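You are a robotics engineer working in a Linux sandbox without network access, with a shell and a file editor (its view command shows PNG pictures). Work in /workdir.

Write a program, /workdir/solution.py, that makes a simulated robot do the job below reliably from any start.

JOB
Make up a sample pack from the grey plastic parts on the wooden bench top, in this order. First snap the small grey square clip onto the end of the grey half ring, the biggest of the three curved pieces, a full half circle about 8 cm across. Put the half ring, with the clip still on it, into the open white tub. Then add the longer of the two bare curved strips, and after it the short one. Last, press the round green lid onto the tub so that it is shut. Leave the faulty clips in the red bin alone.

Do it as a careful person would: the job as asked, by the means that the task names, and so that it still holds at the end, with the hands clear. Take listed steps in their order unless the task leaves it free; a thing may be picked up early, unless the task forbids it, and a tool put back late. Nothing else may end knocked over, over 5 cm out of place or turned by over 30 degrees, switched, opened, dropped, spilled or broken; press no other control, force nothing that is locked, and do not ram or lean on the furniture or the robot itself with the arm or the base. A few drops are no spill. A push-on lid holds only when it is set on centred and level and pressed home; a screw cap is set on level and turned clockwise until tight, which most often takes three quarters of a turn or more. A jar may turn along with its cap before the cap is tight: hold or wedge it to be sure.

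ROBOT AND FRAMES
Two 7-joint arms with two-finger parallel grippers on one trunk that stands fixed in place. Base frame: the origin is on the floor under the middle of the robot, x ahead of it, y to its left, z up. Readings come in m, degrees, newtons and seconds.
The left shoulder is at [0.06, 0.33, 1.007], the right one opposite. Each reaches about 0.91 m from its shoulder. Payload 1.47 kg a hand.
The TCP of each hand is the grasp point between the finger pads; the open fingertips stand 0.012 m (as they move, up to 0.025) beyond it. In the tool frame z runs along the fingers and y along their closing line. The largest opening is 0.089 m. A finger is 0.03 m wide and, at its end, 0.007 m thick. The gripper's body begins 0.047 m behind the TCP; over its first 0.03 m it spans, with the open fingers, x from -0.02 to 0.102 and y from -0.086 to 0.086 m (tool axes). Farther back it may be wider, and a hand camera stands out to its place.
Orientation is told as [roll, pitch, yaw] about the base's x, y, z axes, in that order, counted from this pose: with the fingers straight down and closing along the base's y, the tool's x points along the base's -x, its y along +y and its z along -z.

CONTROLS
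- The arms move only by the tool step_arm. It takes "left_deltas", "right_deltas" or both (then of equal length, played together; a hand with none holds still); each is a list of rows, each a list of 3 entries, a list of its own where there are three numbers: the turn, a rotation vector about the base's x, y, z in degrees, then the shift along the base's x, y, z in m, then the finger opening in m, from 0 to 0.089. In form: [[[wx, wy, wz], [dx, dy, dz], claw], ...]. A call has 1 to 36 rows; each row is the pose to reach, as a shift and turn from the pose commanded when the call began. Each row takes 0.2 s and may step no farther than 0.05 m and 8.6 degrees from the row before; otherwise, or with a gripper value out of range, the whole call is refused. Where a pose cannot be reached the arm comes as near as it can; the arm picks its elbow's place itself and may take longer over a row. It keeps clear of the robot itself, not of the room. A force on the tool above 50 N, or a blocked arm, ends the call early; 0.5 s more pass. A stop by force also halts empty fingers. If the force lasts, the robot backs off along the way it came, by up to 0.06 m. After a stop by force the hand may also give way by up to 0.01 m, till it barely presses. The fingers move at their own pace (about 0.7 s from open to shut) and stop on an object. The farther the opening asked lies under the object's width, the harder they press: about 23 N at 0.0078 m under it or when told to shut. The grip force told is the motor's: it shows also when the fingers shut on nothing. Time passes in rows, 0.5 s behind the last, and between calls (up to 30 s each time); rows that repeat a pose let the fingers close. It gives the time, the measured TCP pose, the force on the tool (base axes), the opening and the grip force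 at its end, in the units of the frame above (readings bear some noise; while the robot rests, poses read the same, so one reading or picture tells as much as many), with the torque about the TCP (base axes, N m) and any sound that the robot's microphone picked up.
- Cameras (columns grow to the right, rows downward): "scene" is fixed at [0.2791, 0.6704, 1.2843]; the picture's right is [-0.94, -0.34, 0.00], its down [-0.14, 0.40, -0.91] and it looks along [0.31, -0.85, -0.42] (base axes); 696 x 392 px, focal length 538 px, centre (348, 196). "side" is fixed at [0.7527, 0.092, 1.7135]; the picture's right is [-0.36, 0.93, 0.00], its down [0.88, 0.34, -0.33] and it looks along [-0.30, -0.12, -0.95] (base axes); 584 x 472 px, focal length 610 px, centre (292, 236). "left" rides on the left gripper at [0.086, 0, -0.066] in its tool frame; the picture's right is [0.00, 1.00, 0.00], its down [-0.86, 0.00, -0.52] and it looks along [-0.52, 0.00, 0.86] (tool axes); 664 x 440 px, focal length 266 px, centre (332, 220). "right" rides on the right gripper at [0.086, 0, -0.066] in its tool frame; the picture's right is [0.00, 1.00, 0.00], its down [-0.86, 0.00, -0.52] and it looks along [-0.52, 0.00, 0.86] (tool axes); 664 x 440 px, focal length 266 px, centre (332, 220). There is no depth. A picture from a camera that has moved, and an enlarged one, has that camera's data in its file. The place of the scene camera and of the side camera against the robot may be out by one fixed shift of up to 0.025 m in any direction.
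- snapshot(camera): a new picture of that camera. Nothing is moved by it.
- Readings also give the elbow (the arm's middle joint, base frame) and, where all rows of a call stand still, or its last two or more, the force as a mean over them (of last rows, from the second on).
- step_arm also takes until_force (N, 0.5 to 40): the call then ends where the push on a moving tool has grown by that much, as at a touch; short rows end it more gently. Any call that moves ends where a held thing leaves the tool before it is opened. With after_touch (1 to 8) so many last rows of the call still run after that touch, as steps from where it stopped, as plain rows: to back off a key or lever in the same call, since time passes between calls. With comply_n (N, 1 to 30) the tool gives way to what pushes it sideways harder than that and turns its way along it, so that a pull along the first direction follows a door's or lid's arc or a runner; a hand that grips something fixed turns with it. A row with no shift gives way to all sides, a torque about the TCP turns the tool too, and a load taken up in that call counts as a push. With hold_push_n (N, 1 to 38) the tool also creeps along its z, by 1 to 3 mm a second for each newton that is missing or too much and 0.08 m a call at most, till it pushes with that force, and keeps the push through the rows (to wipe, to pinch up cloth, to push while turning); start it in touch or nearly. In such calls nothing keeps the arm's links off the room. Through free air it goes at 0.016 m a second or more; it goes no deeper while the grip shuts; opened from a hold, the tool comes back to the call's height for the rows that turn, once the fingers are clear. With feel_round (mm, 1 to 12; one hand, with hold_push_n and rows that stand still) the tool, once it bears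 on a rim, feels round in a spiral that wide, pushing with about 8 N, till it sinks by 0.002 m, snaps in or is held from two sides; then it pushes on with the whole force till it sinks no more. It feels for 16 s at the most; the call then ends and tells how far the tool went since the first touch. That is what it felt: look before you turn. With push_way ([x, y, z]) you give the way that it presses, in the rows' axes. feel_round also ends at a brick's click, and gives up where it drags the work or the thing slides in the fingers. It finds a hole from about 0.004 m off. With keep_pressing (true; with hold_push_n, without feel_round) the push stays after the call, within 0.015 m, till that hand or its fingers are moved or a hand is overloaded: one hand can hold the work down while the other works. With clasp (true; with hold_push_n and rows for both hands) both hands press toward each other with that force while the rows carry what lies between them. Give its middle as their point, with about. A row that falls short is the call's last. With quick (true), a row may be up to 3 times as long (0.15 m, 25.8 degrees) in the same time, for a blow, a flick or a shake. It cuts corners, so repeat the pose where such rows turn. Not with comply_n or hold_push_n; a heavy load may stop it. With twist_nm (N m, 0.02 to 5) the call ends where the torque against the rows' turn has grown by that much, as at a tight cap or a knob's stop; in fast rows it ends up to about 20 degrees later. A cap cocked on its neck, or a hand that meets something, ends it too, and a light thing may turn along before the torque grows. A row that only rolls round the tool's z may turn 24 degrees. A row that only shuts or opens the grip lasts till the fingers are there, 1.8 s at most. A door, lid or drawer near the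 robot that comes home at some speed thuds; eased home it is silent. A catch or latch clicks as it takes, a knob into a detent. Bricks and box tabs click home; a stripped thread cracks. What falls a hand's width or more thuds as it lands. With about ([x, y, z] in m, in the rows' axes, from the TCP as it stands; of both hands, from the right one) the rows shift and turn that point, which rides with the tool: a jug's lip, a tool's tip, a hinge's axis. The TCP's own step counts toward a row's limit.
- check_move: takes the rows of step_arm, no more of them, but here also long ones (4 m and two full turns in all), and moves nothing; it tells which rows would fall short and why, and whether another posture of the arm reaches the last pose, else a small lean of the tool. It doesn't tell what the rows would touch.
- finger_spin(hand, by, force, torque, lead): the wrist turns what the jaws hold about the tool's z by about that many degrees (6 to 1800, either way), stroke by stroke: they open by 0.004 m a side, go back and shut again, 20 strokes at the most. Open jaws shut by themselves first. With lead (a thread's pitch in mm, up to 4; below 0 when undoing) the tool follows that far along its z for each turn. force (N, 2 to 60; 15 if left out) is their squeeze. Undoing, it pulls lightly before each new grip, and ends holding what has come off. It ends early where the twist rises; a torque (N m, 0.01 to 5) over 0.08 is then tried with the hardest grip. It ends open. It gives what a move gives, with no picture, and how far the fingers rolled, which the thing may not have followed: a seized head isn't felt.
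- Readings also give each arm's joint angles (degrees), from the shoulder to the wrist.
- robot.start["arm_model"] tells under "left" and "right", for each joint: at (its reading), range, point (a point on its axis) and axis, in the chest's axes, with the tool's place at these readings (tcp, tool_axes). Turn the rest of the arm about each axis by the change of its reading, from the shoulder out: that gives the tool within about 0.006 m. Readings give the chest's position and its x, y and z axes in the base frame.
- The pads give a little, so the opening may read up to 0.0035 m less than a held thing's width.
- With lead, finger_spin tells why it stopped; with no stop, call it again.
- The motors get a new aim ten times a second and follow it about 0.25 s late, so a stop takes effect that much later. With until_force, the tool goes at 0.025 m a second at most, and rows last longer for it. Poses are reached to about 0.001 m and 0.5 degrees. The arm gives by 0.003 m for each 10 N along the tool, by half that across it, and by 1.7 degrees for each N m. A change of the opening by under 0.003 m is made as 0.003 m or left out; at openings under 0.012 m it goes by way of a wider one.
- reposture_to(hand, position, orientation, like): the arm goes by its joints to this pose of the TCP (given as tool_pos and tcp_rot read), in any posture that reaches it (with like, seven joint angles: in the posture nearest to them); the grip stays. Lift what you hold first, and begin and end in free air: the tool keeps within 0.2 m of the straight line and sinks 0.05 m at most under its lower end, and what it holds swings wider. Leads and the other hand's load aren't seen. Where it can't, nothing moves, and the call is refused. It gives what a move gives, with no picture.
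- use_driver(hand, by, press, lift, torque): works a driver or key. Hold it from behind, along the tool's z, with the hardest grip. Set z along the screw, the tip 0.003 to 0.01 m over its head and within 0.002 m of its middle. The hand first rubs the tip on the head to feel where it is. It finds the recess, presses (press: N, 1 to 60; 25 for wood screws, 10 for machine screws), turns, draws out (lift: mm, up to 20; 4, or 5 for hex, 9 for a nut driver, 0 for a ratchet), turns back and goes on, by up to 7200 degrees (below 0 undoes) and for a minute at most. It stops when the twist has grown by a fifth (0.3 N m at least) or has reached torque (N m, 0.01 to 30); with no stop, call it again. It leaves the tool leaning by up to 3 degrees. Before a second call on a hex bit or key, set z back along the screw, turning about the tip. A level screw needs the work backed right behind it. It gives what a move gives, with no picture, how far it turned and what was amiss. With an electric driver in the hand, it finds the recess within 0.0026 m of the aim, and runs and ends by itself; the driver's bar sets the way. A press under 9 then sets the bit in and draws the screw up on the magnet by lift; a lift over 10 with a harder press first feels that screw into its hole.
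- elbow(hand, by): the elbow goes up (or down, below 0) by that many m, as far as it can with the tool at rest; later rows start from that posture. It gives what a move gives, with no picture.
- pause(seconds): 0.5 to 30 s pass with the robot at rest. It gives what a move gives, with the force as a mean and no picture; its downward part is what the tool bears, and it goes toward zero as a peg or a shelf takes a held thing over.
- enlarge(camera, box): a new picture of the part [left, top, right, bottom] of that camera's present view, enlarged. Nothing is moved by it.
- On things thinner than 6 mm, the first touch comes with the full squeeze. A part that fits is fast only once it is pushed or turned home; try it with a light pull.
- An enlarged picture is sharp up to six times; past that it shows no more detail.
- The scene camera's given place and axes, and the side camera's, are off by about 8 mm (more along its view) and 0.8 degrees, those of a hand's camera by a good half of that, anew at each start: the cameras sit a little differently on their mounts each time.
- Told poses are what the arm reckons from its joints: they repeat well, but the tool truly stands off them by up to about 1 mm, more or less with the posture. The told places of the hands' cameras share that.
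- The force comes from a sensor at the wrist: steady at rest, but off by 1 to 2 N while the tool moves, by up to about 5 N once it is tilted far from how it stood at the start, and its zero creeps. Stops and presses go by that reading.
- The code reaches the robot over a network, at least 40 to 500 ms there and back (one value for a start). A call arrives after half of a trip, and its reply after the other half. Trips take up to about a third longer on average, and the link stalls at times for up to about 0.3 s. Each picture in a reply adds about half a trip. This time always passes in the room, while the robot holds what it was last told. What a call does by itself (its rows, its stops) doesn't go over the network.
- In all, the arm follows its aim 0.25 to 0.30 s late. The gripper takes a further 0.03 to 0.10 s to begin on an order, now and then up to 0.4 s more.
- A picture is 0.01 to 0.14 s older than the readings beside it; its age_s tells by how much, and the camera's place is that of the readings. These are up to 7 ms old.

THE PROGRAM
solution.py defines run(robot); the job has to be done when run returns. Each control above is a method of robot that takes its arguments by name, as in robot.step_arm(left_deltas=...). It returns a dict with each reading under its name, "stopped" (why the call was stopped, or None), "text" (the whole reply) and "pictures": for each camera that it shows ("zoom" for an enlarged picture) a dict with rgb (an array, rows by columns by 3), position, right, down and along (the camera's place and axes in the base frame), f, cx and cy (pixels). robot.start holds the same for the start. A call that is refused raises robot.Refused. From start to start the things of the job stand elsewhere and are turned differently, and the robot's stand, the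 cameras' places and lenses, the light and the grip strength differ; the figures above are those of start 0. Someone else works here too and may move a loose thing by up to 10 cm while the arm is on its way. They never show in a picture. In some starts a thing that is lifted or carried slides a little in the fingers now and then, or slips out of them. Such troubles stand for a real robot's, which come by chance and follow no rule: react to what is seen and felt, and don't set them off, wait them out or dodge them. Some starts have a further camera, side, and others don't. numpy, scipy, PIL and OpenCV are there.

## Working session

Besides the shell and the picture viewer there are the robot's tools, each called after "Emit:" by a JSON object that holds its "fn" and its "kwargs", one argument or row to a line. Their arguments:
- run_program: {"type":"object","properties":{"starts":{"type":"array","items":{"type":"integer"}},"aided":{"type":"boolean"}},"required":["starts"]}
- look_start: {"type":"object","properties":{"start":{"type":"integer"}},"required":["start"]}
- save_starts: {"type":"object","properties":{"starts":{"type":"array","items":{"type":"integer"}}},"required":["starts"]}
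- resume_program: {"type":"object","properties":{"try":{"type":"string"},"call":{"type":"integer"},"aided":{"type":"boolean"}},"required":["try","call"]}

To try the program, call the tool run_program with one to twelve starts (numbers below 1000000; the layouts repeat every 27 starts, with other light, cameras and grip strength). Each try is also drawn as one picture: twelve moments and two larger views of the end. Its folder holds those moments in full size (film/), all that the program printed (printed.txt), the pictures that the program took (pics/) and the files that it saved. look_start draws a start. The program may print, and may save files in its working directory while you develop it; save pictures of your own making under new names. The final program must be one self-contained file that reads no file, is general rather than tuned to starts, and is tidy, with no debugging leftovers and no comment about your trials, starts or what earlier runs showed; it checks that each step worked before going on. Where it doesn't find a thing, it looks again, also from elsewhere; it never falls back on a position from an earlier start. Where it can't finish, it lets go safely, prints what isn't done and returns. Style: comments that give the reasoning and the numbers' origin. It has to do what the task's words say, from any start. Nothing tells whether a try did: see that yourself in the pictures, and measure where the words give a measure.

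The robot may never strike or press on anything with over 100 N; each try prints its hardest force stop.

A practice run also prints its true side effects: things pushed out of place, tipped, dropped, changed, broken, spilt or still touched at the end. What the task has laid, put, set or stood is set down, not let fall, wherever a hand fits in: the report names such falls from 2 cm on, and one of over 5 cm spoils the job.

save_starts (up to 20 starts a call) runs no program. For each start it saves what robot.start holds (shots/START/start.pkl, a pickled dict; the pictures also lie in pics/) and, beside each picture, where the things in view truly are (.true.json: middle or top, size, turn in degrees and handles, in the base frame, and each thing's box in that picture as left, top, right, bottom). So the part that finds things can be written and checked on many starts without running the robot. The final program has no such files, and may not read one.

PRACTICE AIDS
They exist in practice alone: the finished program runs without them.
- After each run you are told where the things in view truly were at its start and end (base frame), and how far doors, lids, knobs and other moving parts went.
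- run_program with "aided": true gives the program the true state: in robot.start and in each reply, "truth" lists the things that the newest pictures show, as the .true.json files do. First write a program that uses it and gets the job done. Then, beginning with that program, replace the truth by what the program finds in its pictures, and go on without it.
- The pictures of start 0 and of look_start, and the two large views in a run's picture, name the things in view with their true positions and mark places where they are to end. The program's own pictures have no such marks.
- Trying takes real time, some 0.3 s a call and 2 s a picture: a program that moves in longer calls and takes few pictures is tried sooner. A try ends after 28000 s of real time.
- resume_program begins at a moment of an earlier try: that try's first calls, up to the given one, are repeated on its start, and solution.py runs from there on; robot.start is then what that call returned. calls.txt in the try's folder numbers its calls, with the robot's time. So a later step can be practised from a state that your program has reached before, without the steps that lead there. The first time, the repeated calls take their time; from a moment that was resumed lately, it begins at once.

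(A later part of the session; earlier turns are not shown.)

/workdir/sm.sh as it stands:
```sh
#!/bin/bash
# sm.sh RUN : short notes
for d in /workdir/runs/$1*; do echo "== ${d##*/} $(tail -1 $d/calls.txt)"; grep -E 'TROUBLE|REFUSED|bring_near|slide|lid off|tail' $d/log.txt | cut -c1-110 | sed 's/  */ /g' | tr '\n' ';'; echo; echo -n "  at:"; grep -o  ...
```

Emit:
{"fn": "run_program", "kwargs": {
  "starts": [114,115,116,117,118,119,120,121,122,123,124,125]
}}

```text
start 114: the program ran to its end; ended at 463 s after 212 calls; force stops 0; side effects: none; picture: runs/025_start114/film.png
truly, at the start (base frame, m): half ring middle [0.662, 0.145, 0.824], turned -103.0 degrees; packing tub middle [0.528, -0.097, 0.858], turned 92.0 degrees; long curved strip middle [0.647, 0.215, 0.824], turned -168.0 degrees; short curved strip middle [0.556, 0.021, 0.824], turned -154.0 degrees; tub lid middle [0.54, -0.22, 0.824], turned 180.0 degrees; rubber stamp middle [0.518, 0.34, 0.859], turned -85.0 degrees; gauge block middle [0.548, -0.37, 0.83], turned -90.0 degrees; grey clip middle [0.63, -0.047, 0.822], turned 180.0 degrees
truly, at the end (base frame, m): half ring middle [0.526, -0.086, 0.83], turned -47.0 degrees; packing tub middle [0.529, -0.093, 0.858], turned 93.0 degrees; long curved strip middle [0.527, -0.096, 0.832], turned -165.0 degrees; short curved strip middle [0.529, -0.093, 0.83], turned -138.0 degrees; rubber stamp middle [0.518, 0.34, 0.859], turned -85.0 degrees; ink pad middle [0.548, 0.46, 0.828], turned -90.0 degrees; gauge block middle [0.548, -0.37, 0.83], turned -90.0 degrees; red peak marker middle [0.601, -0.502, 0.839], slid to 0.0 (shut 0.0, open 0.025); pull tester fork middle [0.597, -0.52, 0.839], slid to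 -0.0 (shut 0.0, open 0.025); tub lid middle [0.529, -0.093, 0.894], turned -178.0 degrees; grey clip middle [0.523, -0.124, 0.832], turned -51.0 degrees
truly, parts that move: bottom third parts cabinet drawer slides from 0 (shut) to 125 (open) mm: 0 at the start, 0 to 0 on the way, 0 at the end; red peak marker slides from 0 (shut) to 25 (open) mm: 0 at the start, 0 to 0 on the way, 0 at the end; pull tester fork slides from 0 (shut) to 25 (open) mm: -0 at the start, -0 to -0 on the way, -0 at the end; bottom right parts cabinet drawer slides from 0 (shut) to 125 (open) mm: 0 at the start, 0 to 0 on the way, 0 at the end; desk lamp switch slides from 0 (shut) to 2 (open) mm: -0 at the start, -0 to -0 on the way, -0 at the end
The sample pack is made up and shut.

start 115: the program ran to its end; ended at 449 s after 224 calls; force stops 0; side effects: none; picture: runs/025_start115/film.png
truly, at the start (base frame, m): half ring middle [0.662, 0.145, 0.824], turned -103.0 degrees; packing tub middle [0.811, -0.271, 0.858], turned 67.0 degrees; long curved strip middle [0.647, 0.215, 0.824], turned -168.0 degrees; short curved strip middle [0.556, 0.021, 0.824], turned -154.0 degrees; ink pad middle [0.548, 0.46, 0.828], turned -90.0 degrees; rubber stamp middle [0.518, 0.34, 0.859], turned -85.0 degrees; tub lid middle [0.54, -0.22, 0.824], turned 180.0 degrees
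truly, at the end (base frame, m): half ring middle [0.803, -0.27, 0.829], turned -28.0 degrees; packing tub middle [0.81, -0.269, 0.858], turned 68.0 degrees; long curved strip middle [0.812, -0.262, 0.839], turned -74.0 degrees; short curved strip middle [0.819, -0.277, 0.829], turned -159.0 degrees; rubber stamp middle [0.518, 0.34, 0.859], turned -85.0 degrees; ink pad middle [0.548, 0.46, 0.828], turned -90.0 degrees; gauge block middle [0.548, -0.37, 0.83], turned -90.0 degrees; red peak marker middle [0.601, -0.502, 0.839], slid to 0.0 (shut 0.0, open 0.025); pull tester fork middle [0.597, -0.52, 0.839], slid to -0.0 (shut 0.0, open 0.025); tub lid middle [0.81, -0.269, 0.894], turned 178.0 degrees
truly, parts that move: desk lamp switch slides from 0 (shut) to 2 (open) mm: -0 at the start, -0 to -0 on the way, -0 at the end; bottom left parts cabinet drawer slides from 0 (shut) to 125 (open) mm: 0 at the start, 0 to 0 on the way, 0 at the end; red peak marker slides from 0 (shut) to 25 (open) mm: 0 at the start, 0 to 0 on the way, 0 at the end; pull tester fork slides from 0 (shut) to 25 (open) mm: -0 at the start, -0 to -0 on the way, -0 at the end; bottom third parts cabinet drawer slides from 0 (shut) to 125 (open) mm: 0 at the start, 0 to 0 on the way, 0 at the end; bottom right parts cabinet drawer slides from 0 (shut) to 125 (open) mm: 0 at the start, 0 to 0 on the way, 0 at the end; bottom second parts cabinet drawer slides from 0 (shut) to 125 (open) mm: 0 at the start, 0 to 0 on the way, 0 at the end; third third parts cabinet drawer slides from 0 (shut) to 125 (open) mm: 0 at the start, 0 to 0 on the way, 0 at the end
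The sample pack is made up and shut.

start 116: the program ran to its end; ended at 469 s after 232 calls; force stops 0; side effects: none; picture: runs/025_start116/film.png
truly, at the start (base frame, m): half ring middle [0.662, 0.095, 0.824], turned -103.0 degrees; packing tub middle [0.786, -0.268, 0.858], turned -175.0 degrees; long curved strip middle [0.647, 0.165, 0.824], turned -168.0 degrees; short curved strip middle [0.556, -0.029, 0.824], turned -154.0 degrees; tub lid middle [0.54, -0.27, 0.824], turned 180.0 degrees; rubber stamp middle [0.518, 0.29, 0.859], turned -85.0 degrees; gauge block middle [0.548, -0.42, 0.83], turned -90.0 degrees
truly, at the end (base frame, m): half ring middle [0.786, -0.262, 0.829], turned -96.0 degrees; packing tub middle [0.785, -0.267, 0.858], turned -174.0 degrees; long curved strip middle [0.783, -0.274, 0.828], turned -176.0 degrees; ink pad middle [0.548, 0.41, 0.828], turned -90.0 degrees; gauge block middle [0.548, -0.42, 0.83], turned -90.0 degrees; rubber stamp middle [0.518, 0.29, 0.859], turned -85.0 degrees; red peak marker middle [0.601, -0.552, 0.839], slid to 0.0 (shut 0.0, open 0.025); pull tester fork middle [0.597, -0.57, 0.839], slid to -0.0 (shut 0.0, open 0.025); tub lid middle [0.785, -0.267, 0.894], turned 177.0 degrees; grey clip middle [0.771, -0.297, 0.832], turned -109.0 degrees
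truly, parts that move: desk lamp switch slides from 0 (shut) to 2 (open) mm: -0 at the start, -0 to -0 on the way, -0 at the end; red peak marker slides from 0 (shut) to 25 (open) mm: 0 at the start, 0 to 0 on the way, 0 at the end; pull tester fork slides from 0 (shut) to 25 (open) mm: -0 at the start, -0 to -0 on the way, -0 at the end; bottom third parts cabinet drawer slides from 0 (shut) to 125 (open) mm: 0 at the start, 0 to 0 on the way, 0 at the end; bottom second parts cabinet drawer slides from 0 (shut) to 125 (open) mm: 0 at the start, 0 to 0 on the way, 0 at the end; bottom right parts cabinet drawer slides from 0 (shut) to 125 (open) mm: 0 at the start, 0 to 0 on the way, 0 at the end; bottom left parts cabinet drawer slides from 0 (shut) to 125 (open) mm: 0 at the start, 0 to 0 on the way, 0 at the end; third third parts cabinet drawer slides from 0 (shut) to 125 (open) mm: 0 at the start, 0 to 0 on the way, 0 at the end
The sample pack is made up and shut.

start 117: the program ran to its end; ended at 417 s after 206 calls; force stops 0; side effects: none; picture: runs/025_start117/film.png
truly, at the start (base frame, m): half ring middle [0.712, 0.195, 0.824], turned -103.0 degrees; packing tub middle [0.816, -0.158, 0.858], turned -151.0 degrees; long curved strip middle [0.697, 0.265, 0.824], turned -168.0 degrees; short curved strip middle [0.606, 0.071, 0.824], turned -154.0 degrees; ink pad middle [0.598, 0.51, 0.828], turned -90.0 degrees; rubber stamp middle [0.568, 0.39, 0.859], turned -85.0 degrees; tub lid middle [0.59, -0.17, 0.824], turned 180.0 degrees; gauge block middle [0.598, -0.32, 0.83], turned -90.0 degrees
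truly, at the end (base frame, m): half ring middle [0.808, -0.159, 0.829], turned -14.0 degrees; packing tub middle [0.813, -0.157, 0.858], turned -159.0 degrees; long curved strip middle [0.815, -0.158, 0.839], turned -37.0 degrees; rubber stamp middle [0.568, 0.39, 0.859], turned -85.0 degrees; ink pad middle [0.598, 0.51, 0.828], turned -90.0 degrees; gauge block middle [0.598, -0.32, 0.83], turned -90.0 degrees; pull tester fork middle [0.648, -0.47, 0.839], slid to -0.0 (shut 0.0, open 0.025); red peak marker middle [0.651, -0.452, 0.839], slid to 0.0 (shut 0.0, open 0.025)
truly, parts that move: left packing bench drawer slides from 0 (shut) to 365 (open) mm: 0 at the start, 0 to 0 on the way, 0 at the end; red peak marker slides from 0 (shut) to 25 (open) mm: 0 at the start, 0 to 0 on the way, 0 at the end; pull tester fork slides from 0 (shut) to 25 (open) mm: -0 at the start, -0 to -0 on the way, -0 at the end; bottom right parts cabinet drawer slides from 0 (shut) to 125 (open) mm: 0 at the start, 0 to 0 on the way, 0 at the end; bottom left parts cabinet drawer slides from 0 (shut) to 125 (open) mm: 0 at the start, 0 to 0 on the way, 0 at the end; bottom third parts cabinet drawer slides from 0 (shut) to 125 (open) mm: 0 at the start, 0 to 0 on the way, 0 at the end; bottom second parts cabinet drawer slides from 0 (shut) to 125 (open) mm: 0 at the start, 0 to 0 on the way, 0 at the end; desk fan speed dial turns from 0 (shut) to 120 (open) degrees: 0 at the start, 0 to 0 on the way, 0 at the end
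The sample pack is made up and shut.

start 118: the program ran to its end; ended at 568 s after 341 calls; force stops 0; side effects: none; picture: runs/025_start118/film.png
truly, at the start (base frame, m): half ring middle [0.712, 0.095, 0.824], turned -103.0 degrees; packing tub middle [0.602, -0.118, 0.858], turned 158.0 degrees; long curved strip middle [0.697, 0.165, 0.824], turned -168.0 degrees; short curved strip middle [0.606, -0.029, 0.824], turned -154.0 degrees; tub lid middle [0.59, -0.27, 0.824], turned 180.0 degrees; rubber stamp middle [0.568, 0.29, 0.859], turned -85.0 degrees
truly, at the end (base frame, m): half ring middle [0.601, -0.111, 0.829], turned -96.0 degrees; packing tub middle [0.601, -0.116, 0.858], turned 159.0 degrees; long curved strip middle [0.597, -0.123, 0.828], turned -180.0 degrees; ink pad middle [0.598, 0.41, 0.828], turned -90.0 degrees; gauge block middle [0.598, -0.42, 0.83], turned -90.0 degrees; rubber stamp middle [0.568, 0.29, 0.859], turned -85.0 degrees; red peak marker middle [0.651, -0.552, 0.839], slid to 0.0 (shut 0.0, open 0.025); pull tester fork middle [0.647, -0.57, 0.839], slid to -0.0 (shut 0.0, open 0.025); grey clip middle [0.586, -0.146, 0.832], turned -106.0 degrees; tub lid middle [0.601, -0.116, 0.894], turned -179.0 degrees
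truly, parts that move: desk lamp switch slides from 0 (shut) to 2 (open) mm: -0 at the start, -0 to -0 on the way, -0 at the end; pull tester fork slides from 0 (shut) to 25 (open) mm: -0 at the start, -0 to -0 on the way, -0 at the end; red peak marker slides from 0 (shut) to 25 (open) mm: 0 at the start, 0 to 0 on the way, 0 at the end; bottom left parts cabinet drawer slides from 0 (shut) to 125 (open) mm: 0 at the start, 0 to 0 on the way, 0 at the end; bottom second parts cabinet drawer slides from 0 (shut) to 125 (open) mm: 0 at the start, 0 to 0 on the way, 0 at the end; bottom third parts cabinet drawer slides from 0 (shut) to 125 (open) mm: 0 at the start, 0 to 0 on the way, 0 at the end; bottom right parts cabinet drawer slides from 0 (shut) to 125 (open) mm: 0 at the start, 0 to 0 on the way, 0 at the end; third second parts cabinet drawer slides from 0 (shut) to 125 (open) mm: 0 at the start, 0 to 0 on the way, 0 at the end
Trouble: the tub is no longer where it was
Trouble: the tub is no longer where it was
The sample pack is made up and shut.

start 119: the program ran to its end; ended at 543 s after 285 calls; force stops 0; side effects: none; picture: runs/025_start119/film.png
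truly, at the start (base frame, m): half ring middle [0.712, 0.095, 0.824], turned -103.0 degrees; packing tub middle [0.824, -0.232, 0.858], turned 111.0 degrees; long curved strip middle [0.697, 0.165, 0.824], turned -168.0 degrees; short curved strip middle [0.606, -0.029, 0.824], turned -154.0 degrees; rubber stamp middle [0.568, 0.29, 0.859], turned -85.0 degrees
truly, at the end (base frame, m): half ring middle [0.826, -0.226, 0.829], turned -95.0 degrees; packing tub middle [0.823, -0.23, 0.858], turned 113.0 degrees; long curved strip middle [0.838, -0.226, 0.839], turned -143.0 degrees; ink pad middle [0.598, 0.41, 0.828], turned -90.0 degrees; gauge block middle [0.598, -0.42, 0.83], turned -90.0 degrees; rubber stamp middle [0.568, 0.29, 0.859], turned -85.0 degrees; red peak marker middle [0.651, -0.552, 0.839], slid to 0.0 (shut 0.0, open 0.025); pull tester fork middle [0.647, -0.57, 0.839], slid to -0.0 (shut 0.0, open 0.025)
truly, parts that move: left packing bench drawer slides from 0 (shut) to 365 (open) mm: 0 at the start, 0 to 0 on the way, 0 at the end; right packing bench drawer slides from 0 (shut) to 365 (open) mm: 0 at the start, 0 to 0 on the way, 0 at the end; red peak marker slides from 0 (shut) to 25 (open) mm: 0 at the start, 0 to 0 on the way, 0 at the end; pull tester fork slides from 0 (shut) to 25 (open) mm: -0 at the start, -0 to -0 on the way, -0 at the end; bottom second parts cabinet drawer slides from 0 (shut) to 125 (open) mm: 0 at the start, 0 to 0 on the way, 0 at the end; bottom third parts cabinet drawer slides from 0 (shut) to 125 (open) mm: 0 at the start, 0 to 0 on the way, 0 at the end; bottom right parts cabinet drawer slides from 0 (shut) to 125 (open) mm: 0 at the start, 0 to 0 on the way, 0 at the end; bottom left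 parts cabinet drawer slides from 0 (shut) to 125 (open) mm: 0 at the start, 0 to 0 on the way, 0 at the end
Trouble: it found no way there; nothing moved
The sample pack is made up and shut.

start 120: the program ran to its end; ended at 383 s after 220 calls; force stops 0; side effects: none; picture: runs/025_start120/film.png
truly, at the start (base frame, m): half ring middle [0.662, 0.145, 0.824], turned -103.0 degrees; packing tub middle [0.747, -0.277, 0.858], turned 120.0 degrees; long curved strip middle [0.647, 0.215, 0.824], turned -168.0 degrees; short curved strip middle [0.556, 0.021, 0.824], turned -154.0 degrees; tub lid middle [0.54, -0.22, 0.824], turned 180.0 degrees; gauge block middle [0.548, -0.37, 0.83], turned -90.0 degrees; rubber stamp middle [0.518, 0.34, 0.859], turned -85.0 degrees; red peak marker middle [0.601, -0.502, 0.839], slid to 0.0 (shut 0.0, open 0.025); pull tester fork middle [0.597, -0.52, 0.839], slid to -0.0 (shut 0.0, open 0.025); grey clip middle [0.63, -0.047, 0.822], turned 180.0 degrees
truly, at the end (base frame, m): half ring middle [0.738, -0.278, 0.829], turned -26.0 degrees; packing tub middle [0.746, -0.276, 0.858], turned 127.0 degrees; long curved strip middle [0.744, -0.281, 0.828], turned 129.0 degrees; short curved strip middle [0.746, -0.284, 0.828], turned 91.0 degrees; rubber stamp middle [0.518, 0.34, 0.859], turned -85.0 degrees; ink pad middle [0.548, 0.46, 0.828], turned -90.0 degrees; gauge block middle [0.548, -0.37, 0.83], turned -90.0 degrees; red peak marker middle [0.601, -0.502, 0.839], slid to 0.0 (shut 0.0, open 0.025); pull tester fork middle [0.597, -0.52, 0.839], slid to -0.0 (shut 0.0, open 0.025); tub lid middle [0.746, -0.276, 0.894], turned -174.0 degrees; grey clip middle [0.766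, -0.304, 0.832], turned -34.0 degrees
truly, parts that move: red peak marker slides from 0 (shut) to 25 (open) mm: 0 at the start, 0 to 0 on the way, 0 at the end; pull tester fork slides from 0 (shut) to 25 (open) mm: -0 at the start, -0 to -0 on the way, -0 at the end; desk lamp switch slides from 0 (shut) to 2 (open) mm: -0 at the start, -0 to -0 on the way, -0 at the end; bottom third parts cabinet drawer slides from 0 (shut) to 125 (open) mm: 0 at the start, 0 to 0 on the way, 0 at the end; bottom right parts cabinet drawer slides from 0 (shut) to 125 (open) mm: 0 at the start, 0 to 0 on the way, 0 at the end; bottom second parts cabinet drawer slides from 0 (shut) to 125 (open) mm: 0 at the start, 0 to 0 on the way, 0 at the end; third right parts cabinet drawer slides from 0 (shut) to 125 (open) mm: 0 at the start, 0 to 0 on the way, 0 at the end; bottom left parts cabinet drawer slides from 0 (shut) to 125 (open) mm: 0 at the start, 0 to 0 on the way, 0 at the end
The sample pack is made up and shut.

start 121: the program ran to its end; ended at 430 s after 211 calls; force stops 0; side effects: none; picture: runs/025_start121/film.png
truly, at the start (base frame, m): half ring middle [0.662, 0.195, 0.824], turned -103.0 degrees; packing tub middle [0.762, -0.218, 0.858], turned 40.0 degrees; long curved strip middle [0.647, 0.265, 0.824], turned -168.0 degrees; short curved strip middle [0.556, 0.071, 0.824], turned -154.0 degrees; tub lid middle [0.54, -0.17, 0.824], turned 180.0 degrees
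truly, at the end (base frame, m): half ring middle [0.754, -0.216, 0.83], turned 0.0 degrees; packing tub middle [0.762, -0.217, 0.858], turned 42.0 degrees; long curved strip middle [0.764, -0.229, 0.833], turned -115.0 degrees; short curved strip middle [0.771, -0.211, 0.827], turned 5.0 degrees; rubber stamp middle [0.518, 0.39, 0.859], turned -85.0 degrees; ink pad middle [0.548, 0.51, 0.828], turned -90.0 degrees; gauge block middle [0.548, -0.32, 0.83], turned -90.0 degrees; red peak marker middle [0.601, -0.452, 0.839], slid to 0.0 (shut 0.0, open 0.025); pull tester fork middle [0.598, -0.47, 0.839], slid to -0.0 (shut 0.0, open 0.025); tub lid middle [0.762, -0.217, 0.894], turned 178.0 degrees
truly, parts that move: red peak marker slides from 0 (shut) to 25 (open) mm: 0 at the start, 0 to 0 on the way, 0 at the end; pull tester fork slides from 0 (shut) to 25 (open) mm: -0 at the start, -0 to -0 on the way, -0 at the end; left packing bench drawer slides from 0 (shut) to 365 (open) mm: 0 at the start, 0 to 0 on the way, 0 at the end; bottom left parts cabinet drawer slides from 0 (shut) to 125 (open) mm: 0 at the start, 0 to 0 on the way, 0 at the end; bottom second parts cabinet drawer slides from 0 (shut) to 125 (open) mm: 0 at the start, 0 to 0 on the way, 0 at the end; bottom third parts cabinet drawer slides from 0 (shut) to 125 (open) mm: 0 at the start, 0 to 0 on the way, 0 at the end; bottom right parts cabinet drawer slides from 0 (shut) to 125 (open) mm: 0 at the start, 0 to 0 on the way, 0 at the end; third third parts cabinet drawer slides from 0 (shut) to 125 (open) mm: 0 at the start, 0 to 0 on the way, 0 at the end
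The sample pack is made up and shut.

start 122: the program ran to its end; ended at 390 s after 210 calls; force stops 0; side effects: none; picture: runs/025_start122/film.png
truly, at the start (base frame, m): half ring middle [0.662, 0.095, 0.824], turned -103.0 degrees; packing tub middle [0.905, -0.257, 0.858], turned 39.0 degrees; long curved strip middle [0.647, 0.165, 0.824], turned -168.0 degrees; short curved strip middle [0.556, -0.029, 0.824], turned -154.0 degrees; rubber stamp middle [0.518, 0.29, 0.859], turned -85.0 degrees; tub lid middle [0.54, -0.27, 0.824], turned 180.0 degrees; gauge block middle [0.548, -0.42, 0.83], turned -90.0 degrees; grey clip middle [0.63, -0.097, 0.822], turned 180.0 degrees; ink pad middle [0.548, 0.41, 0.828], turned -90.0 degrees
truly, at the end (base frame, m): half ring middle [0.897, -0.257, 0.829], turned -16.0 degrees; packing tub middle [0.903, -0.256, 0.858], turned 31.0 degrees; long curved strip middle [0.914, -0.262, 0.828], turned 142.0 degrees; short curved strip middle [0.923, -0.266, 0.83], turned -104.0 degrees; ink pad middle [0.548, 0.41, 0.828], turned -90.0 degrees; gauge block middle [0.548, -0.42, 0.83], turned -90.0 degrees; rubber stamp middle [0.518, 0.29, 0.859], turned -85.0 degrees; red peak marker middle [0.601, -0.552, 0.839], slid to 0.0 (shut 0.0, open 0.025); pull tester fork middle [0.597, -0.57, 0.839], slid to -0.0 (shut 0.0, open 0.025)
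truly, parts that move: bottom left parts cabinet drawer slides from 0 (shut) to 125 (open) mm: 0 at the start, 0 to 0 on the way, 0 at the end; bottom second parts cabinet drawer slides from 0 (shut) to 125 (open) mm: 0 at the start, 0 to 0 on the way, 0 at the end; bottom third parts cabinet drawer slides from 0 (shut) to 125 (open) mm: 0 at the start, 0 to 0 on the way, 0 at the end; third left parts cabinet drawer slides from 0 (shut) to 125 (open) mm: 0 at the start, 0 to 0 on the way, 0 at the end; red peak marker slides from 0 (shut) to 25 (open) mm: 0 at the start, 0 to 0 on the way, 0 at the end; pull tester fork slides from 0 (shut) to 25 (open) mm: -0 at the start, -0 to -0 on the way, -0 at the end; bottom right parts cabinet drawer slides from 0 (shut) to 125 (open) mm: 0 at the start, 0 to 0 on the way, 0 at the end; desk lamp switch slides from 0 (shut) to 2 (open) mm: -0 at the start, -0 to -0 on the way, -0 at the end
The sample pack is made up and shut.

start 123: the program ran to its end; ended at 371 s after 203 calls; force stops 0; side effects: none; picture: runs/025_start123/film.png
truly, at the start (base frame, m): half ring middle [0.662, 0.145, 0.824], turned -103.0 degrees; packing tub middle [0.746, -0.377, 0.858], turned -179.0 degrees; long curved strip middle [0.647, 0.215, 0.824], turned -168.0 degrees; short curved strip middle [0.556, 0.021, 0.824], turned -154.0 degrees; tub lid middle [0.54, -0.22, 0.824], turned -180.0 degrees; gauge block middle [0.548, -0.37, 0.83], turned -90.0 degrees; rubber stamp middle [0.518, 0.34, 0.859], turned -85.0 degrees; grey clip middle [0.63, -0.047, 0.822], turned 180.0 degrees; red peak marker middle [0.601, -0.501, 0.839], slid to 0.0 (shut 0.0, open 0.025); pull tester fork middle [0.598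, -0.52, 0.839], slid to -0.0 (shut 0.0, open 0.025)
truly, at the end (base frame, m): half ring middle [0.738, -0.376, 0.83], turned -5.0 degrees; packing tub middle [0.743, -0.375, 0.858], turned -178.0 degrees; long curved strip middle [0.743, -0.386, 0.833], turned -120.0 degrees; short curved strip middle [0.75, -0.385, 0.83], turned -107.0 degrees; rubber stamp middle [0.518, 0.34, 0.859], turned -85.0 degrees; ink pad middle [0.548, 0.46, 0.828], turned -90.0 degrees; gauge block middle [0.548, -0.37, 0.83], turned -90.0 degrees; red peak marker middle [0.601, -0.501, 0.839], slid to 0.0 (shut 0.0, open 0.025); pull tester fork middle [0.598, -0.52, 0.839], slid to -0.0 (shut 0.0, open 0.025); tub lid middle [0.743, -0.375, 0.894], turned -178.0 degrees; grey clip middle [0.761, -0.405, 0.832], turned -12.0 degrees
truly, parts that move: red peak marker slides from 0 (shut) to 25 (open) mm: 0 at the start, 0 to 0 on the way, 0 at the end; pull tester fork slides from 0 (shut) to 25 (open) mm: -0 at the start, -0 to -0 on the way, -0 at the end; bottom left parts cabinet drawer slides from 0 (shut) to 125 (open) mm: 0 at the start, 0 to 0 on the way, 0 at the end; desk lamp switch slides from 0 (shut) to 2 (open) mm: -0 at the start, -0 to -0 on the way, -0 at the end; bottom second parts cabinet drawer slides from 0 (shut) to 125 (open) mm: 0 at the start, 0 to 0 on the way, 0 at the end; bottom third parts cabinet drawer slides from 0 (shut) to 125 (open) mm: 0 at the start, 0 to 0 on the way, 0 at the end; third left parts cabinet drawer slides from 0 (shut) to 125 (open) mm: 0 at the start, 0 to 0 on the way, 0 at the end; third second parts cabinet drawer slides from 0 (shut) to 125 (open) mm: 0 at the start, 0 to 0 on the way, 0 at the end
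The sample pack is made up and shut.

start 124: the program ran to its end; ended at 475 s after 218 calls; force stops 0; side effects: none; picture: runs/025_start124/film.png
truly, at the start (base frame, m): half ring middle [0.662, 0.145, 0.824], turned -103.0 degrees; packing tub middle [0.757, -0.227, 0.858], turned -148.0 degrees; long curved strip middle [0.647, 0.215, 0.824], turned -168.0 degrees; short curved strip middle [0.556, 0.021, 0.824], turned -154.0 degrees; tub lid middle [0.54, -0.22, 0.824], turned 180.0 degrees; rubber stamp middle [0.518, 0.34, 0.859], turned -85.0 degrees; gauge block middle [0.548, -0.37, 0.83], turned -90.0 degrees; grey clip middle [0.63, -0.047, 0.822], turned 180.0 degrees
truly, at the end (base frame, m): half ring middle [0.749, -0.226, 0.829], turned -22.0 degrees; packing tub middle [0.755, -0.226, 0.858], turned -152.0 degrees; long curved strip middle [0.759, -0.236, 0.828], turned 135.0 degrees; short curved strip middle [0.763, -0.234, 0.83], turned -104.0 degrees; rubber stamp middle [0.518, 0.34, 0.859], turned -85.0 degrees; ink pad middle [0.548, 0.46, 0.828], turned -90.0 degrees; gauge block middle [0.548, -0.37, 0.83], turned -90.0 degrees; red peak marker middle [0.601, -0.502, 0.839], slid to 0.0 (shut 0.0, open 0.025); pull tester fork middle [0.597, -0.52, 0.839], slid to -0.0 (shut 0.0, open 0.025); tub lid middle [0.755, -0.226, 0.894], turned 173.0 degrees; grey clip middle [0.776, -0.253, 0.832], turned -35.0 degrees
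truly, parts that move: desk lamp switch slides from 0 (shut) to 2 (open) mm: -0 at the start, -0 to -0 on the way, -0 at the end; bottom left parts cabinet drawer slides from 0 (shut) to 125 (open) mm: 0 at the start, 0 to 0 on the way, 0 at the end; bottom second parts cabinet drawer slides from 0 (shut) to 125 (open) mm: 0 at the start, 0 to 0 on the way, 0 at the end; red peak marker slides from 0 (shut) to 25 (open) mm: 0 at the start, 0 to 0 on the way, 0 at the end; pull tester fork slides from 0 (shut) to 25 (open) mm: -0 at the start, -0 to -0 on the way, -0 at the end; bottom third parts cabinet drawer slides from 0 (shut) to 125 (open) mm: 0 at the start, 0 to 0 on the way, 0 at the end; bottom right parts cabinet drawer slides from 0 (shut) to 125 (open) mm: 0 at the start, 0 to 0 on the way, 0 at the end; third third parts cabinet drawer slides from 0 (shut) to 125 (open) mm: 0 at the start, 0 to 0 on the way, 0 at the end
The sample pack is made up and shut.

start 125: the program ran to its end; ended at 423 s after 233 calls; force stops 0; side effects: none; picture: runs/025_start125/film.png
truly, at the start (base frame, m): half ring middle [0.662, 0.095, 0.824], turned -103.0 degrees; packing tub middle [0.74, -0.43, 0.858], turned -174.0 degrees; long curved strip middle [0.647, 0.165, 0.824], turned -168.0 degrees; short curved strip middle [0.556, -0.029, 0.824], turned -154.0 degrees; tub lid middle [0.54, -0.27, 0.824], turned 180.0 degrees; gauge block middle [0.548, -0.42, 0.83], turned -90.0 degrees; rubber stamp middle [0.518, 0.29, 0.859], turned -85.0 degrees; grey clip middle [0.63, -0.097, 0.822], turned 180.0 degrees; red peak marker middle [0.601, -0.552, 0.839], slid to 0.0 (shut 0.0, open 0.025)
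truly, at the end (base frame, m): half ring middle [0.733, -0.434, 0.829], turned -3.0 degrees; packing tub middle [0.74, -0.427, 0.858], turned -177.0 degrees; long curved strip middle [0.734, -0.426, 0.839], turned -47.0 degrees; ink pad middle [0.548, 0.41, 0.828], turned -90.0 degrees; gauge block middle [0.548, -0.42, 0.83], turned -90.0 degrees; rubber stamp middle [0.518, 0.29, 0.859], turned -85.0 degrees; red peak marker middle [0.601, -0.552, 0.839], slid to 0.0 (shut 0.0, open 0.025); pull tester fork middle [0.597, -0.57, 0.839], slid to -0.0 (shut 0.0, open 0.025); tub lid middle [0.74, -0.427, 0.894], turned 174.0 degrees; grey clip middle [0.769, -0.447, 0.832], turned -14.0 degrees
truly, parts that move: red peak marker slides from 0 (shut) to 25 (open) mm: 0 at the start, 0 to 0 on the way, 0 at the end; desk lamp switch slides from 0 (shut) to 2 (open) mm: -0 at the start, -0 to -0 on the way, -0 at the end; bottom left parts cabinet drawer slides from 0 (shut) to 125 (open) mm: 0 at the start, 0 to 0 on the way, 0 at the end; pull tester fork slides from 0 (shut) to 25 (open) mm: -0 at the start, -0 to -0 on the way, -0 at the end; bottom third parts cabinet drawer slides from 0 (shut) to 125 (open) mm: 0 at the start, 0 to 0 on the way, 0 at the end; bottom second parts cabinet drawer slides from 0 (shut) to 125 (open) mm: 0 at the start, 0 to 0 on the way, 0 at the end; bottom right parts cabinet drawer slides from 0 (shut) to 125 (open) mm: 0 at the start, 0 to 0 on the way, 0 at the end; desk fan speed dial turns from 0 (shut) to 120 (open) degrees: 0 at the start, 0 to 0 on the way, 0 at the end
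The sample pack is made up and shut.
```

```bash
cd /workdir; ./sm.sh 025 | cut -c1-420; grep -B6 -A2 REFUSED runs/025_start119/log.txt | cut -c1-330
```

```text
== 025_start114 212 462.6 s step_arm
[66] bring_near clip left 0.02 0.0194;[114] tail 0.8214 [0.7, 0.1, 0.3] [-0.0, -0.6, 0.1];[195] lid off 0.6962 [ -0.1593 -0.2939 -90.5768] [ 0.6418 -1.11 0.0519];
  at: -0.5 3.9 3. 10.5 10.9 12. 11.9  heard: #126  snap #210  snap
== 025_start115 224 449.1 s step_arm
[85] tail 0.8214 [1.1, -0.2, 0.8] [-0.1, 1.8, 0.1];[194] lid off 0.8861 [ -0.6398 -0.8317 -89.5766] [-0.0367 -1.4944 0.0531];[210] slide covered tub right 0.008000001 [ 0.6212 -0.0697 0.8191] [ 0.8108 -0.2715 0.8192];
  at: -0.3 -0.5 3.5 2.4 10.4 10.9 11.2 11.2 11.3 11.4 11.4 11.4 11.4 11.6  heard: #101  snap #209  snap
== 025_start116 232 468.9 s step_arm
[92] tail 0.6429 [1.5, -2.2, 0.6] [0.0, 1.6, 0.1];[197] lid off 0.8243 [ -1.1192 1.4883 -88.8899] [-0.8409 -0.0244 0.0221];[213] slide covered tub right 0.0055441894 [0.5395 0.1203 0.8189] [ 0.7868 -0.2687 0.819 ];
  at: 0.3 3.4 3.8 10.6 11.9 12.1 12.8 12.8 12.6 12.6  heard: #106  snap #212  snap
== 025_start117 206 416.8 s step_arm
[79] tail 0.8214 [-0.6, -0.3, 3.2] [-0.0, -0.7, 0.1];[177] lid off 0.9589 [ -0.4851 0.1959 -88.6215] [ 0.0397 -0.395 0.0219];[192] slide covered tub right 0.007999986 [ 0.6397 -0.0516 0.8194] [ 0.8162 -0.1576 0.8194];
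  at: 2.4 3.1 10.3 11.2 11.3 11.4 12. 11.5 11.5 11.5 11.6 11.6  heard: #89  snap #191  snap
== 025_start118 341 567.5 s step_arm
[72] bring_near clip right 0.0188 0.0199;[118] tail 0.6786 [1.0, 0.5, 2.2] [0.2, 1.6, -0.1];[217] lid off 0.0 [-10.0631 351.078 -88.4255] [0. 0. 0.];[221] TROUBLE the tub is no longer where it was;[265] lid off 0.0 [ -6.2339 356.6173 -79.1595] [0. 0. 0.];[269] TROUBLE the tub is no longer where it was;[314] lid off 0.9048 [ -2.8643 -0.2224 -88.2012] [-1.5029 -0.9089 0.0379];[328] slide covered tub left 0.0 [0.5814 0.
  at: 2.7 2.2 10.1 11.3 12.2 12. 12.  heard: #128  snap #327  snap
== 025_start119 284 542.5 s step_arm
[71] REFUSED reposture_to it found no way there; nothing moved;[71] TROUBLE it found no way there; nothing moved;[157] tail 0.8929 [0.4, -0.1, 0.4] [-0.1, 1.1, 0.1];[253] lid off 0.9429 [ -2.4312 -0.4201 -89.1771] [-0.8272 -0.3762 0.0303];[267] slide covered tub right 0.0 [0.5827 0.0974 0.8183] [ 0.8242 -0.2331 0.8184];
  at: 3.1 2.9 9.8 11.9 11.9  heard: #164  snap #266  snap
== 025_start120 220 383.1 s step_arm
[89] tail 0.6429 [-0.2, -0.1, 0.5] [0.1, -0.5, -0.0];[190] lid off 0.9103 [ -0.374 1.4174 -89.7287] [0.8881 0.6107 0.053 ];[206] slide covered tub right 0.008516289 [ 0.6017 -0.0916 0.8187] [ 0.7471 -0.2777 0.8188];
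  at: -0.3 -0.2 3.4 3.2 10.9 11.5 12.1 11.9  heard: #103  snap #205  snap
== 025_start121 211 429.8 s step_arm
[79] tail 0.6429 [2.1, -0.9, 1.1] [0.1, 1.6, -0.0];[181] lid off 0.8421 [ -0.7058 0.396 -89.6939] [ 0.1429 -0.7862 0.0313];[197] slide covered tub right 0.0073162913 [ 0.6252 -0.0718 0.8191] [ 0.7627 -0.2187 0.8192];
  at: 2.7 2.1 10.3 11. 10.8 12. 12. 11.8 11.9 11.6 11.7  heard: #90  snap #196  snap
== 025_start122 210 390.2 s step_arm
[77] tail 0.9643 [0.5, 0.0, 1.3] [-0.3, -0.7, 0.2];[181] lid off 0.9143 [ -1.3641 0.3712 -89.0151] [ 0.2982 -0.9341 0.0181];[195] slide covered tub right 0.0073162913 [ 0.5775 -0.1366 0.8193] [ 0.9057 -0.2576 0.8194];
  at: 2.8 2. 9.5 11.7 11.6 12.7 12.1 12.2  heard: #88  snap #194  snap
== 025_start123 203 371.0 s step_arm
[77] tail 0.8036 [1.9, 1.9, 2.4] [0.1, 1.4, -0.0];[174] lid off 0.9692 [ -1.5092 -2.3007 -89.4025] [-0.3863 -1.7933 0.0512];[189] slide covered tub right 0.004316289 [ 0.5982 -0.0918 0.819 ] [ 0.7453 -0.3771 0.819 ];
  at: 2.9 3.1 9.3 12.1 12.  heard: #86  snap #188  snap
== 025_start124 218 475.0 s step_arm
[89] tail 0.625 [1.0, 0.1, -0.3] [0.3, 1.7, 0.0];[189] lid off 0.85 [ -0.4091 0.3446 -89.8824] [0.9315 0.3185 0.0481];[204] slide covered tub right 0.008516289 [ 0.6195 -0.0649 0.819 ] [ 0.7563 -0.2274 0.8191];
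  at: 2.4 2.9 10.4 11.4 12. 12. 11.9 11.9  heard: #99  snap #203  snap
== 025_start125 233 423.0 s step_arm
[92] tail 0.6071 [0.3, 0.6, 1.3] [0.2, -0.4, -0.0];[201] lid off 0.878 [ 4.91000e-02 -1.17310e+00 -8.90719e+01] [ 0.5569 -0.7414 0.0608];[217] slide covered tub right 0.0073162913 [ 0.6372 -0.0488 0.8197] [ 0.7403 -0.4308 0.8196];
  at: -0.4 3.5 3.2 9. 10.6 11. 11.7 12.1 11.9  heard: #106  snap #216  snap
   #66 t141 step_ {'until_force': 5.0} l [0.6873, 0.1021, 0.853] [0.1, 0.0, 55.4] F[0.1, -0.5, 0.0] op0.0196/0 q[31, 47, -18, 67, 14, 66, -111]  
   #67 t143 step_ {'until_force': 3.0} l [0.6877, 0.1018, 0.8457] [-0.3, 0.3, 54.9] F[-0.1, 0.0, -0.1] op0.0196/0 q[31, 47, -17, 68, 14, 65, -112] STOP stopped in row 7 (left hand): the force on the tool changed by as much as was asked; the commanded pose now li 
   #68 t144 step_  l [0.6877, 0.1017, 0.8457] [-0.3, 0.3, 54.9] F[0.1, -0.1, -0.5] op0.0055/26 q[31, 47, -17, 68, 14, 65, -112]  
   #69 t146 step_  l [0.6873, 0.1023, 0.9375] [-0.2, 0.3, 54.9] F[0.2, 0.0, -0.8] op0.0055/27 q[29, 44, -17, 58, 12, 78, -110]  
[69] junction 0.0171 [640.0, -30.0, 903.4] [-43.9, 11.8, -28.4]
   #70 t148 step_  l [0.6643, 0.0619, 0.9508] [10.1, 14.9, 77.4] F[-0.5, -0.7, 0.3] op0.0055/27 q[17, 60, 2, 28, 13, 100, -83]  ['left hand out of reach, approached as far as the arm can: row 4 (row 4: the arm is stretched; short by 0.006 m and 4.0 degrees)']
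[71] REFUSED reposture_to it found no way there; nothing moved
[71] TROUBLE it found no way there; nothing moved
   #72 t150 step_  l [0.6224, 0.24, 0.938] [0.1, -0.1, 90.0] F[0.2, -0.2, -0.1] op0.0055/27 q[11, 20, -3, 95, 1, 64, -81]  
```

```bash
cd /workdir && grep -E '\] (spot|carry|clasp|lid|junction|slide)' runs/025_start118/log.txt | cut -c1-230;  awk '/\] clasp/{c++} c==1' runs/025_start118/log.txt | grep '^   #' | head -16 | cut -c1-420; grep -A3 '#7[3-9] \|#8[0-1] ' runs/025_start119/log.txt | head -0; grep -A4 junction runs/025_start119/log.txt | tail -5 | cut -c1-300
```

```text
[41] spot -0.0111 [ 0.581  -0.159   0.8188] -0.004 0.020000003
[41] carry left 0.02 [ 0.581  -0.138   0.8188] 0.015
[104] junction 0.0171 [640.0, 30.0, 903.7] [-43.9, 11.8, -28.4]
[142] spot 0.002 [0.581  0.114  0.8188] 0.0161 0.0
[142] carry right 0.02 [0.581  0.114  0.8188] 0.0224
[198] clasp 0.0161 [('[577.8, -206.1, 845.2] [167.4, 14.6, 1.5]', array([-0.17364818,  0.98480775,  0.        ])), ('[600.5, -334.5, 845.2] [-167.4, -14.6, 1.5]', array([ 0.17364818, -0.98480775, -0.        ]))]
[212] lid in hands 0.9439 0.1194 [-0.5, -0.6, -1.5] [-2.3, -0.6, 0.0]
[217] lid in hands 0.8654 0.1179 [-0.3, -0.7, -1.4] [-3.8, -1.0, 0.0]
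[217] lid off 0.0 [-10.0631 351.078  -88.4255] [0. 0. 0.]
[246] clasp 0.016 [('[577.8, -206.4, 845.2] [167.4, 14.6, 1.5]', array([-0.17364818,  0.98480775,  0.        ])), ('[600.4, -334.9, 845.2] [-167.4, -14.6, 1.5]', array([ 0.17364818, -0.98480775, -0.        ]))]
[260] lid in hands 0.8889 0.1195 [0.0, -0.8, -2.1] [-1.6, -0.3, -0.0]
[265] lid in hands 0.8952 0.1182 [0.2, -1.2, -2.0] [-2.3, -0.6, -0.0]
[265] lid off 0.0 [ -6.2339 356.6173 -79.1595] [0. 0. 0.]
[295] clasp 0.0097 [('[567.1, -210.1, 845.2] [165.6, 29.2, 3.1]', array([-0.34202014,  0.93969262,  0.        ])), ('[611.7, -332.7, 845.2] [-165.6, -29.2, 3.1]', array([ 0.34202014, -0.93969262, -0.        ]))]
[309] lid in hands 0.8476 0.1187 [-0.9, -1.1, -2.0] [0.1, 0.0, 0.0]
[314] lid in hands 0.8571 0.118 [-0.5, -1.3, -3.2] [1.7, -0.5, 0.0]
[314] lid off 0.9048 [ -2.8643  -0.2224 -88.2012] [-1.5029 -0.9089  0.0379]
[328] slide covered tub left 0.0 [0.5814 0.1183 0.8186] [ 0.6019 -0.1182  0.8186]
   #199 t343 step_  r [0.603, -0.4675, 0.9409] [-12.0, -0.1, -169.9] F[0.0, 0.0, 0.0] op0.0000/23 q[-35, 24, 21, 90, 2, 71, -26]  
   #200 t345 step_  l [0.4984, 0.1725, 0.9897] [-0.2, -0.1, 160.8] F[0.4, 0.6, -0.3] op0.0000/23 q[19, -1, 0, 114, 0, 66, 0]  
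   #201 t347 step_  l [0.5755, -0.0743, 0.9416] [11.8, 0.2, -170.1] F[-0.1, 0.4, -0.1] op0.0000/23 q[31, 31, 5, 81, 6, 59, 43]  
   #202 t348 step_  l [0.5759, -0.1937, 0.9408] [12.2, 0.1, -170.1] F[-0.1, 0.6, 0.2] op0.0000/23 q[41, 54, 5, 43, 2, 72, 53] | r [0.6031, -0.3471, 0.9413] [-11.9, -0.2, -170.0] F[-0.1, 0.2, 0.1] op0.0000/23 q[-27, 19, 24, 98, 3, 66, -15]  
   #206 t354 step_ {'until_force': 5.0} l [0.5752, -0.1943, 0.8495] [11.9, 0.1, -170.2] F[-0.1, 0.8, -0.1] op0.0000/22 q[40, 55, 5, 55, 2, 59, 52] | r [0.6022, -0.3464, 0.8504] [-12.0, -0.1, -169.9] F[0.2, 0.2, 0.1] op0.0000/23 q[-26, 25, 23, 105, 2, 54, -16]  
   #207 t355 step_ {'until_force': 3.0} l [0.5753, -0.1942, 0.8459] [11.9, 0.1, -169.7] F[-0.1, 0.6, 0.2] op0.0000/22 q[40, 55, 5, 55, 3, 58, 52] | r [0.6025, -0.3461, 0.8448] [-12.0, 0.4, -170.4] F[-0.4, 0.1, 0.4] op0.0000/23 q[-26, 25, 23, 106, 2, 52, -16]  
   #208 t358 step_ {'clasp': True, 'hold_push_n': 6} l [0.5799, -0.2068, 0.8452] [11.4, 0.2, -169.6] F[-0.9, 6.3, 1.0] op0.0000/23 q[42, 61, 4, 46, 2, 63, 53] | r [0.6001, -0.3346, 0.8458] [-11.6, 0.5, -170.7] F[0.9, -5.5, 0.2] op0.0000/22 q[-25, 24, 23, 107, 2, 51, -14]  
   #209 t361 step_ {'clasp': True, 'hold_push_n': 6} l [0.5781, -0.2064, 0.9311] [11.5, 0.2, -169.6] F[-0.8, 5.2, -0.2] op0.0000/22 q[42, 64, 4, 26, 2, 79, 54] | r [0.6006, -0.3339, 0.9359] [-11.6, 0.2, -170.6] F[0.8, -4.2, 0.1] op0.0000/23 q[-25, 18, 23, 100, 4, 64, -14]  ['left hand out of reach, approached as far as the arm can: row 9 (row 9: the arm is stretched; short by 0.004 m and 0.0 degrees)']
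   #213 t364 step_ {'clasp': True, 'hold_push_n': 6} l [0.58, -0.175, 0.9302] [10.9, 0.2, -169.5] F[-2.9, 13.7, -1.1] op0.0000/22 q[42, 80, 4, -4, 1, 95, 53] | r [0.6011, -0.301, 0.9366] [-11.1, 0.2, -171.1] F[2.7, -13.5, 0.8] op0.0000/23 q[-22, 17, 24, 101, 4, 63, -10]  ['left hand out of reach, approached as far as the arm can: row 4 (row 4: joint 4 at its end (1 is at the shoulder); short by 0.009 m and 0.0 degree
   #214 t364 step_ {'clasp': True, 'hold_push_n': 6} l [0.5818, -0.1723, 0.9296] [10.7, 0.2, -169.5] F[-3.6, 17.5, -1.0] op0.0000/23 q[42, 80, 4, -4, 1, 95, 53] | r [0.6024, -0.2977, 0.9373] [-10.9, 0.3, -171.4] F[3.7, -17.1, 0.8] op0.0000/22 q[-22, 17, 24, 101, 3, 63, -9]  ['left hand out of reach, approached as far as the arm can: row 1 (row 1: joint 4 at its end (1 is at the shoulder); short by 0.008 m and 0.0 deg
   #218 t367 step_ {'clasp': True, 'hold_push_n': 6} l [0.5762, -0.2038, 0.931] [11.4, 0.1, -169.6] F[-1.1, 4.8, 0.1] op0.0000/22 q[43, 72, 4, 11, 2, 86, 54] | r [0.6004, -0.331, 0.9364] [-11.7, 0.2, -170.5] F[0.7, -3.8, 0.0] op0.0000/23 q[-25, 18, 23, 100, 4, 64, -14]  
   #219 t370 step_ {'clasp': True, 'hold_push_n': 6} l [0.5789, -0.2078, 0.8447] [11.5, 0.2, -169.6] F[-1.5, 6.8, 1.0] op0.0000/22 q[44, 86, 4, 0, 2, 84, 54] | r [0.6016, -0.3347, 0.8483] [-11.6, 0.2, -170.6] F[1.0, -5.9, 0.4] op0.0000/23 q[-23, 24, 21, 106, 3, 52, -15]  
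   #220 t371 step_  l [0.5779, -0.2049, 0.8451] [11.8, -0.4, -169.7] F[0.3, -0.1, -0.3] op0.0000/23 q[43, 87, 4, -2, 2, 85, 54] | r [0.6021, -0.3407, 0.8469] [-12.0, 0.1, -170.2] F[-0.2, 0.2, 0.1] op0.0000/23 q[-24, 25, 21, 106, 3, 53, -16]  ['left hand out of reach, approached as far as the arm can: row 3 (row 3: joint 4 at its end (1 is at the shoulder); short by 0.005 m and 0.0 degrees)']
   #221 t372 step_  l [0.5777, -0.204, 0.9408] [11.8, -0.3, -169.7] F[0.3, 0.4, 0.6] op0.0000/23 q[42, 66, 5, 21, 2, 83, 54] | r [0.6026, -0.3409, 0.942] [-12.0, 0.1, -170.3] F[0.1, 0.2, 0.4] op0.0000/23 q[-25, 18, 22, 99, 5, 66, -15]  
   #222 t375 step_  l [0.4991, 0.1079, 0.9896] [2.3, 11.9, 111.2] F[-0.2, 0.3, 0.1] op0.0000/23 q[12, -1, 10, 117, 12, 58, -52]  
   #223 t378 step_  l [0.4192, 0.4199, 1.0386] [0.1, -0.1, 90.1] F[0.3, 0.4, -0.1] op0.0000/23 q[0, -21, -11, 126, -4, 75, -100]  
[143] junction 0.0171 [640.0, -30.0, 903.4] [-43.9, 11.8, -28.4]
   #144 t275 step_  l [0.6347, -0.0014, 0.9703] [38.6, 26.3, 121.8] F[-1.8, -1.6, -0.1] op0.0055/27 q[11, 50, 8, 52, 37, 89, -54]  
   #145 t278 step_ {'until_force': 5.0} l [0.6335, -0.003, 0.9116] [38.5, 25.8, 121.1] F[-1.9, -1.6, 0.0] op0.0055/27 q[11, 52, 8, 57, 37, 84, -59]  
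[147] in hand half ring 0.9318 [-0.6, 0.2, -2.1] [-1.8, -1.1, -0.6]
   #148 t282 step_  r [0.709, -0.0909, 0.9412] [43.3, -1.2, -30.1] F[0.1, -0.4, 0.5] op0.0144/28 q[10, 27, 4, 96, 52, 34, -175]  
```

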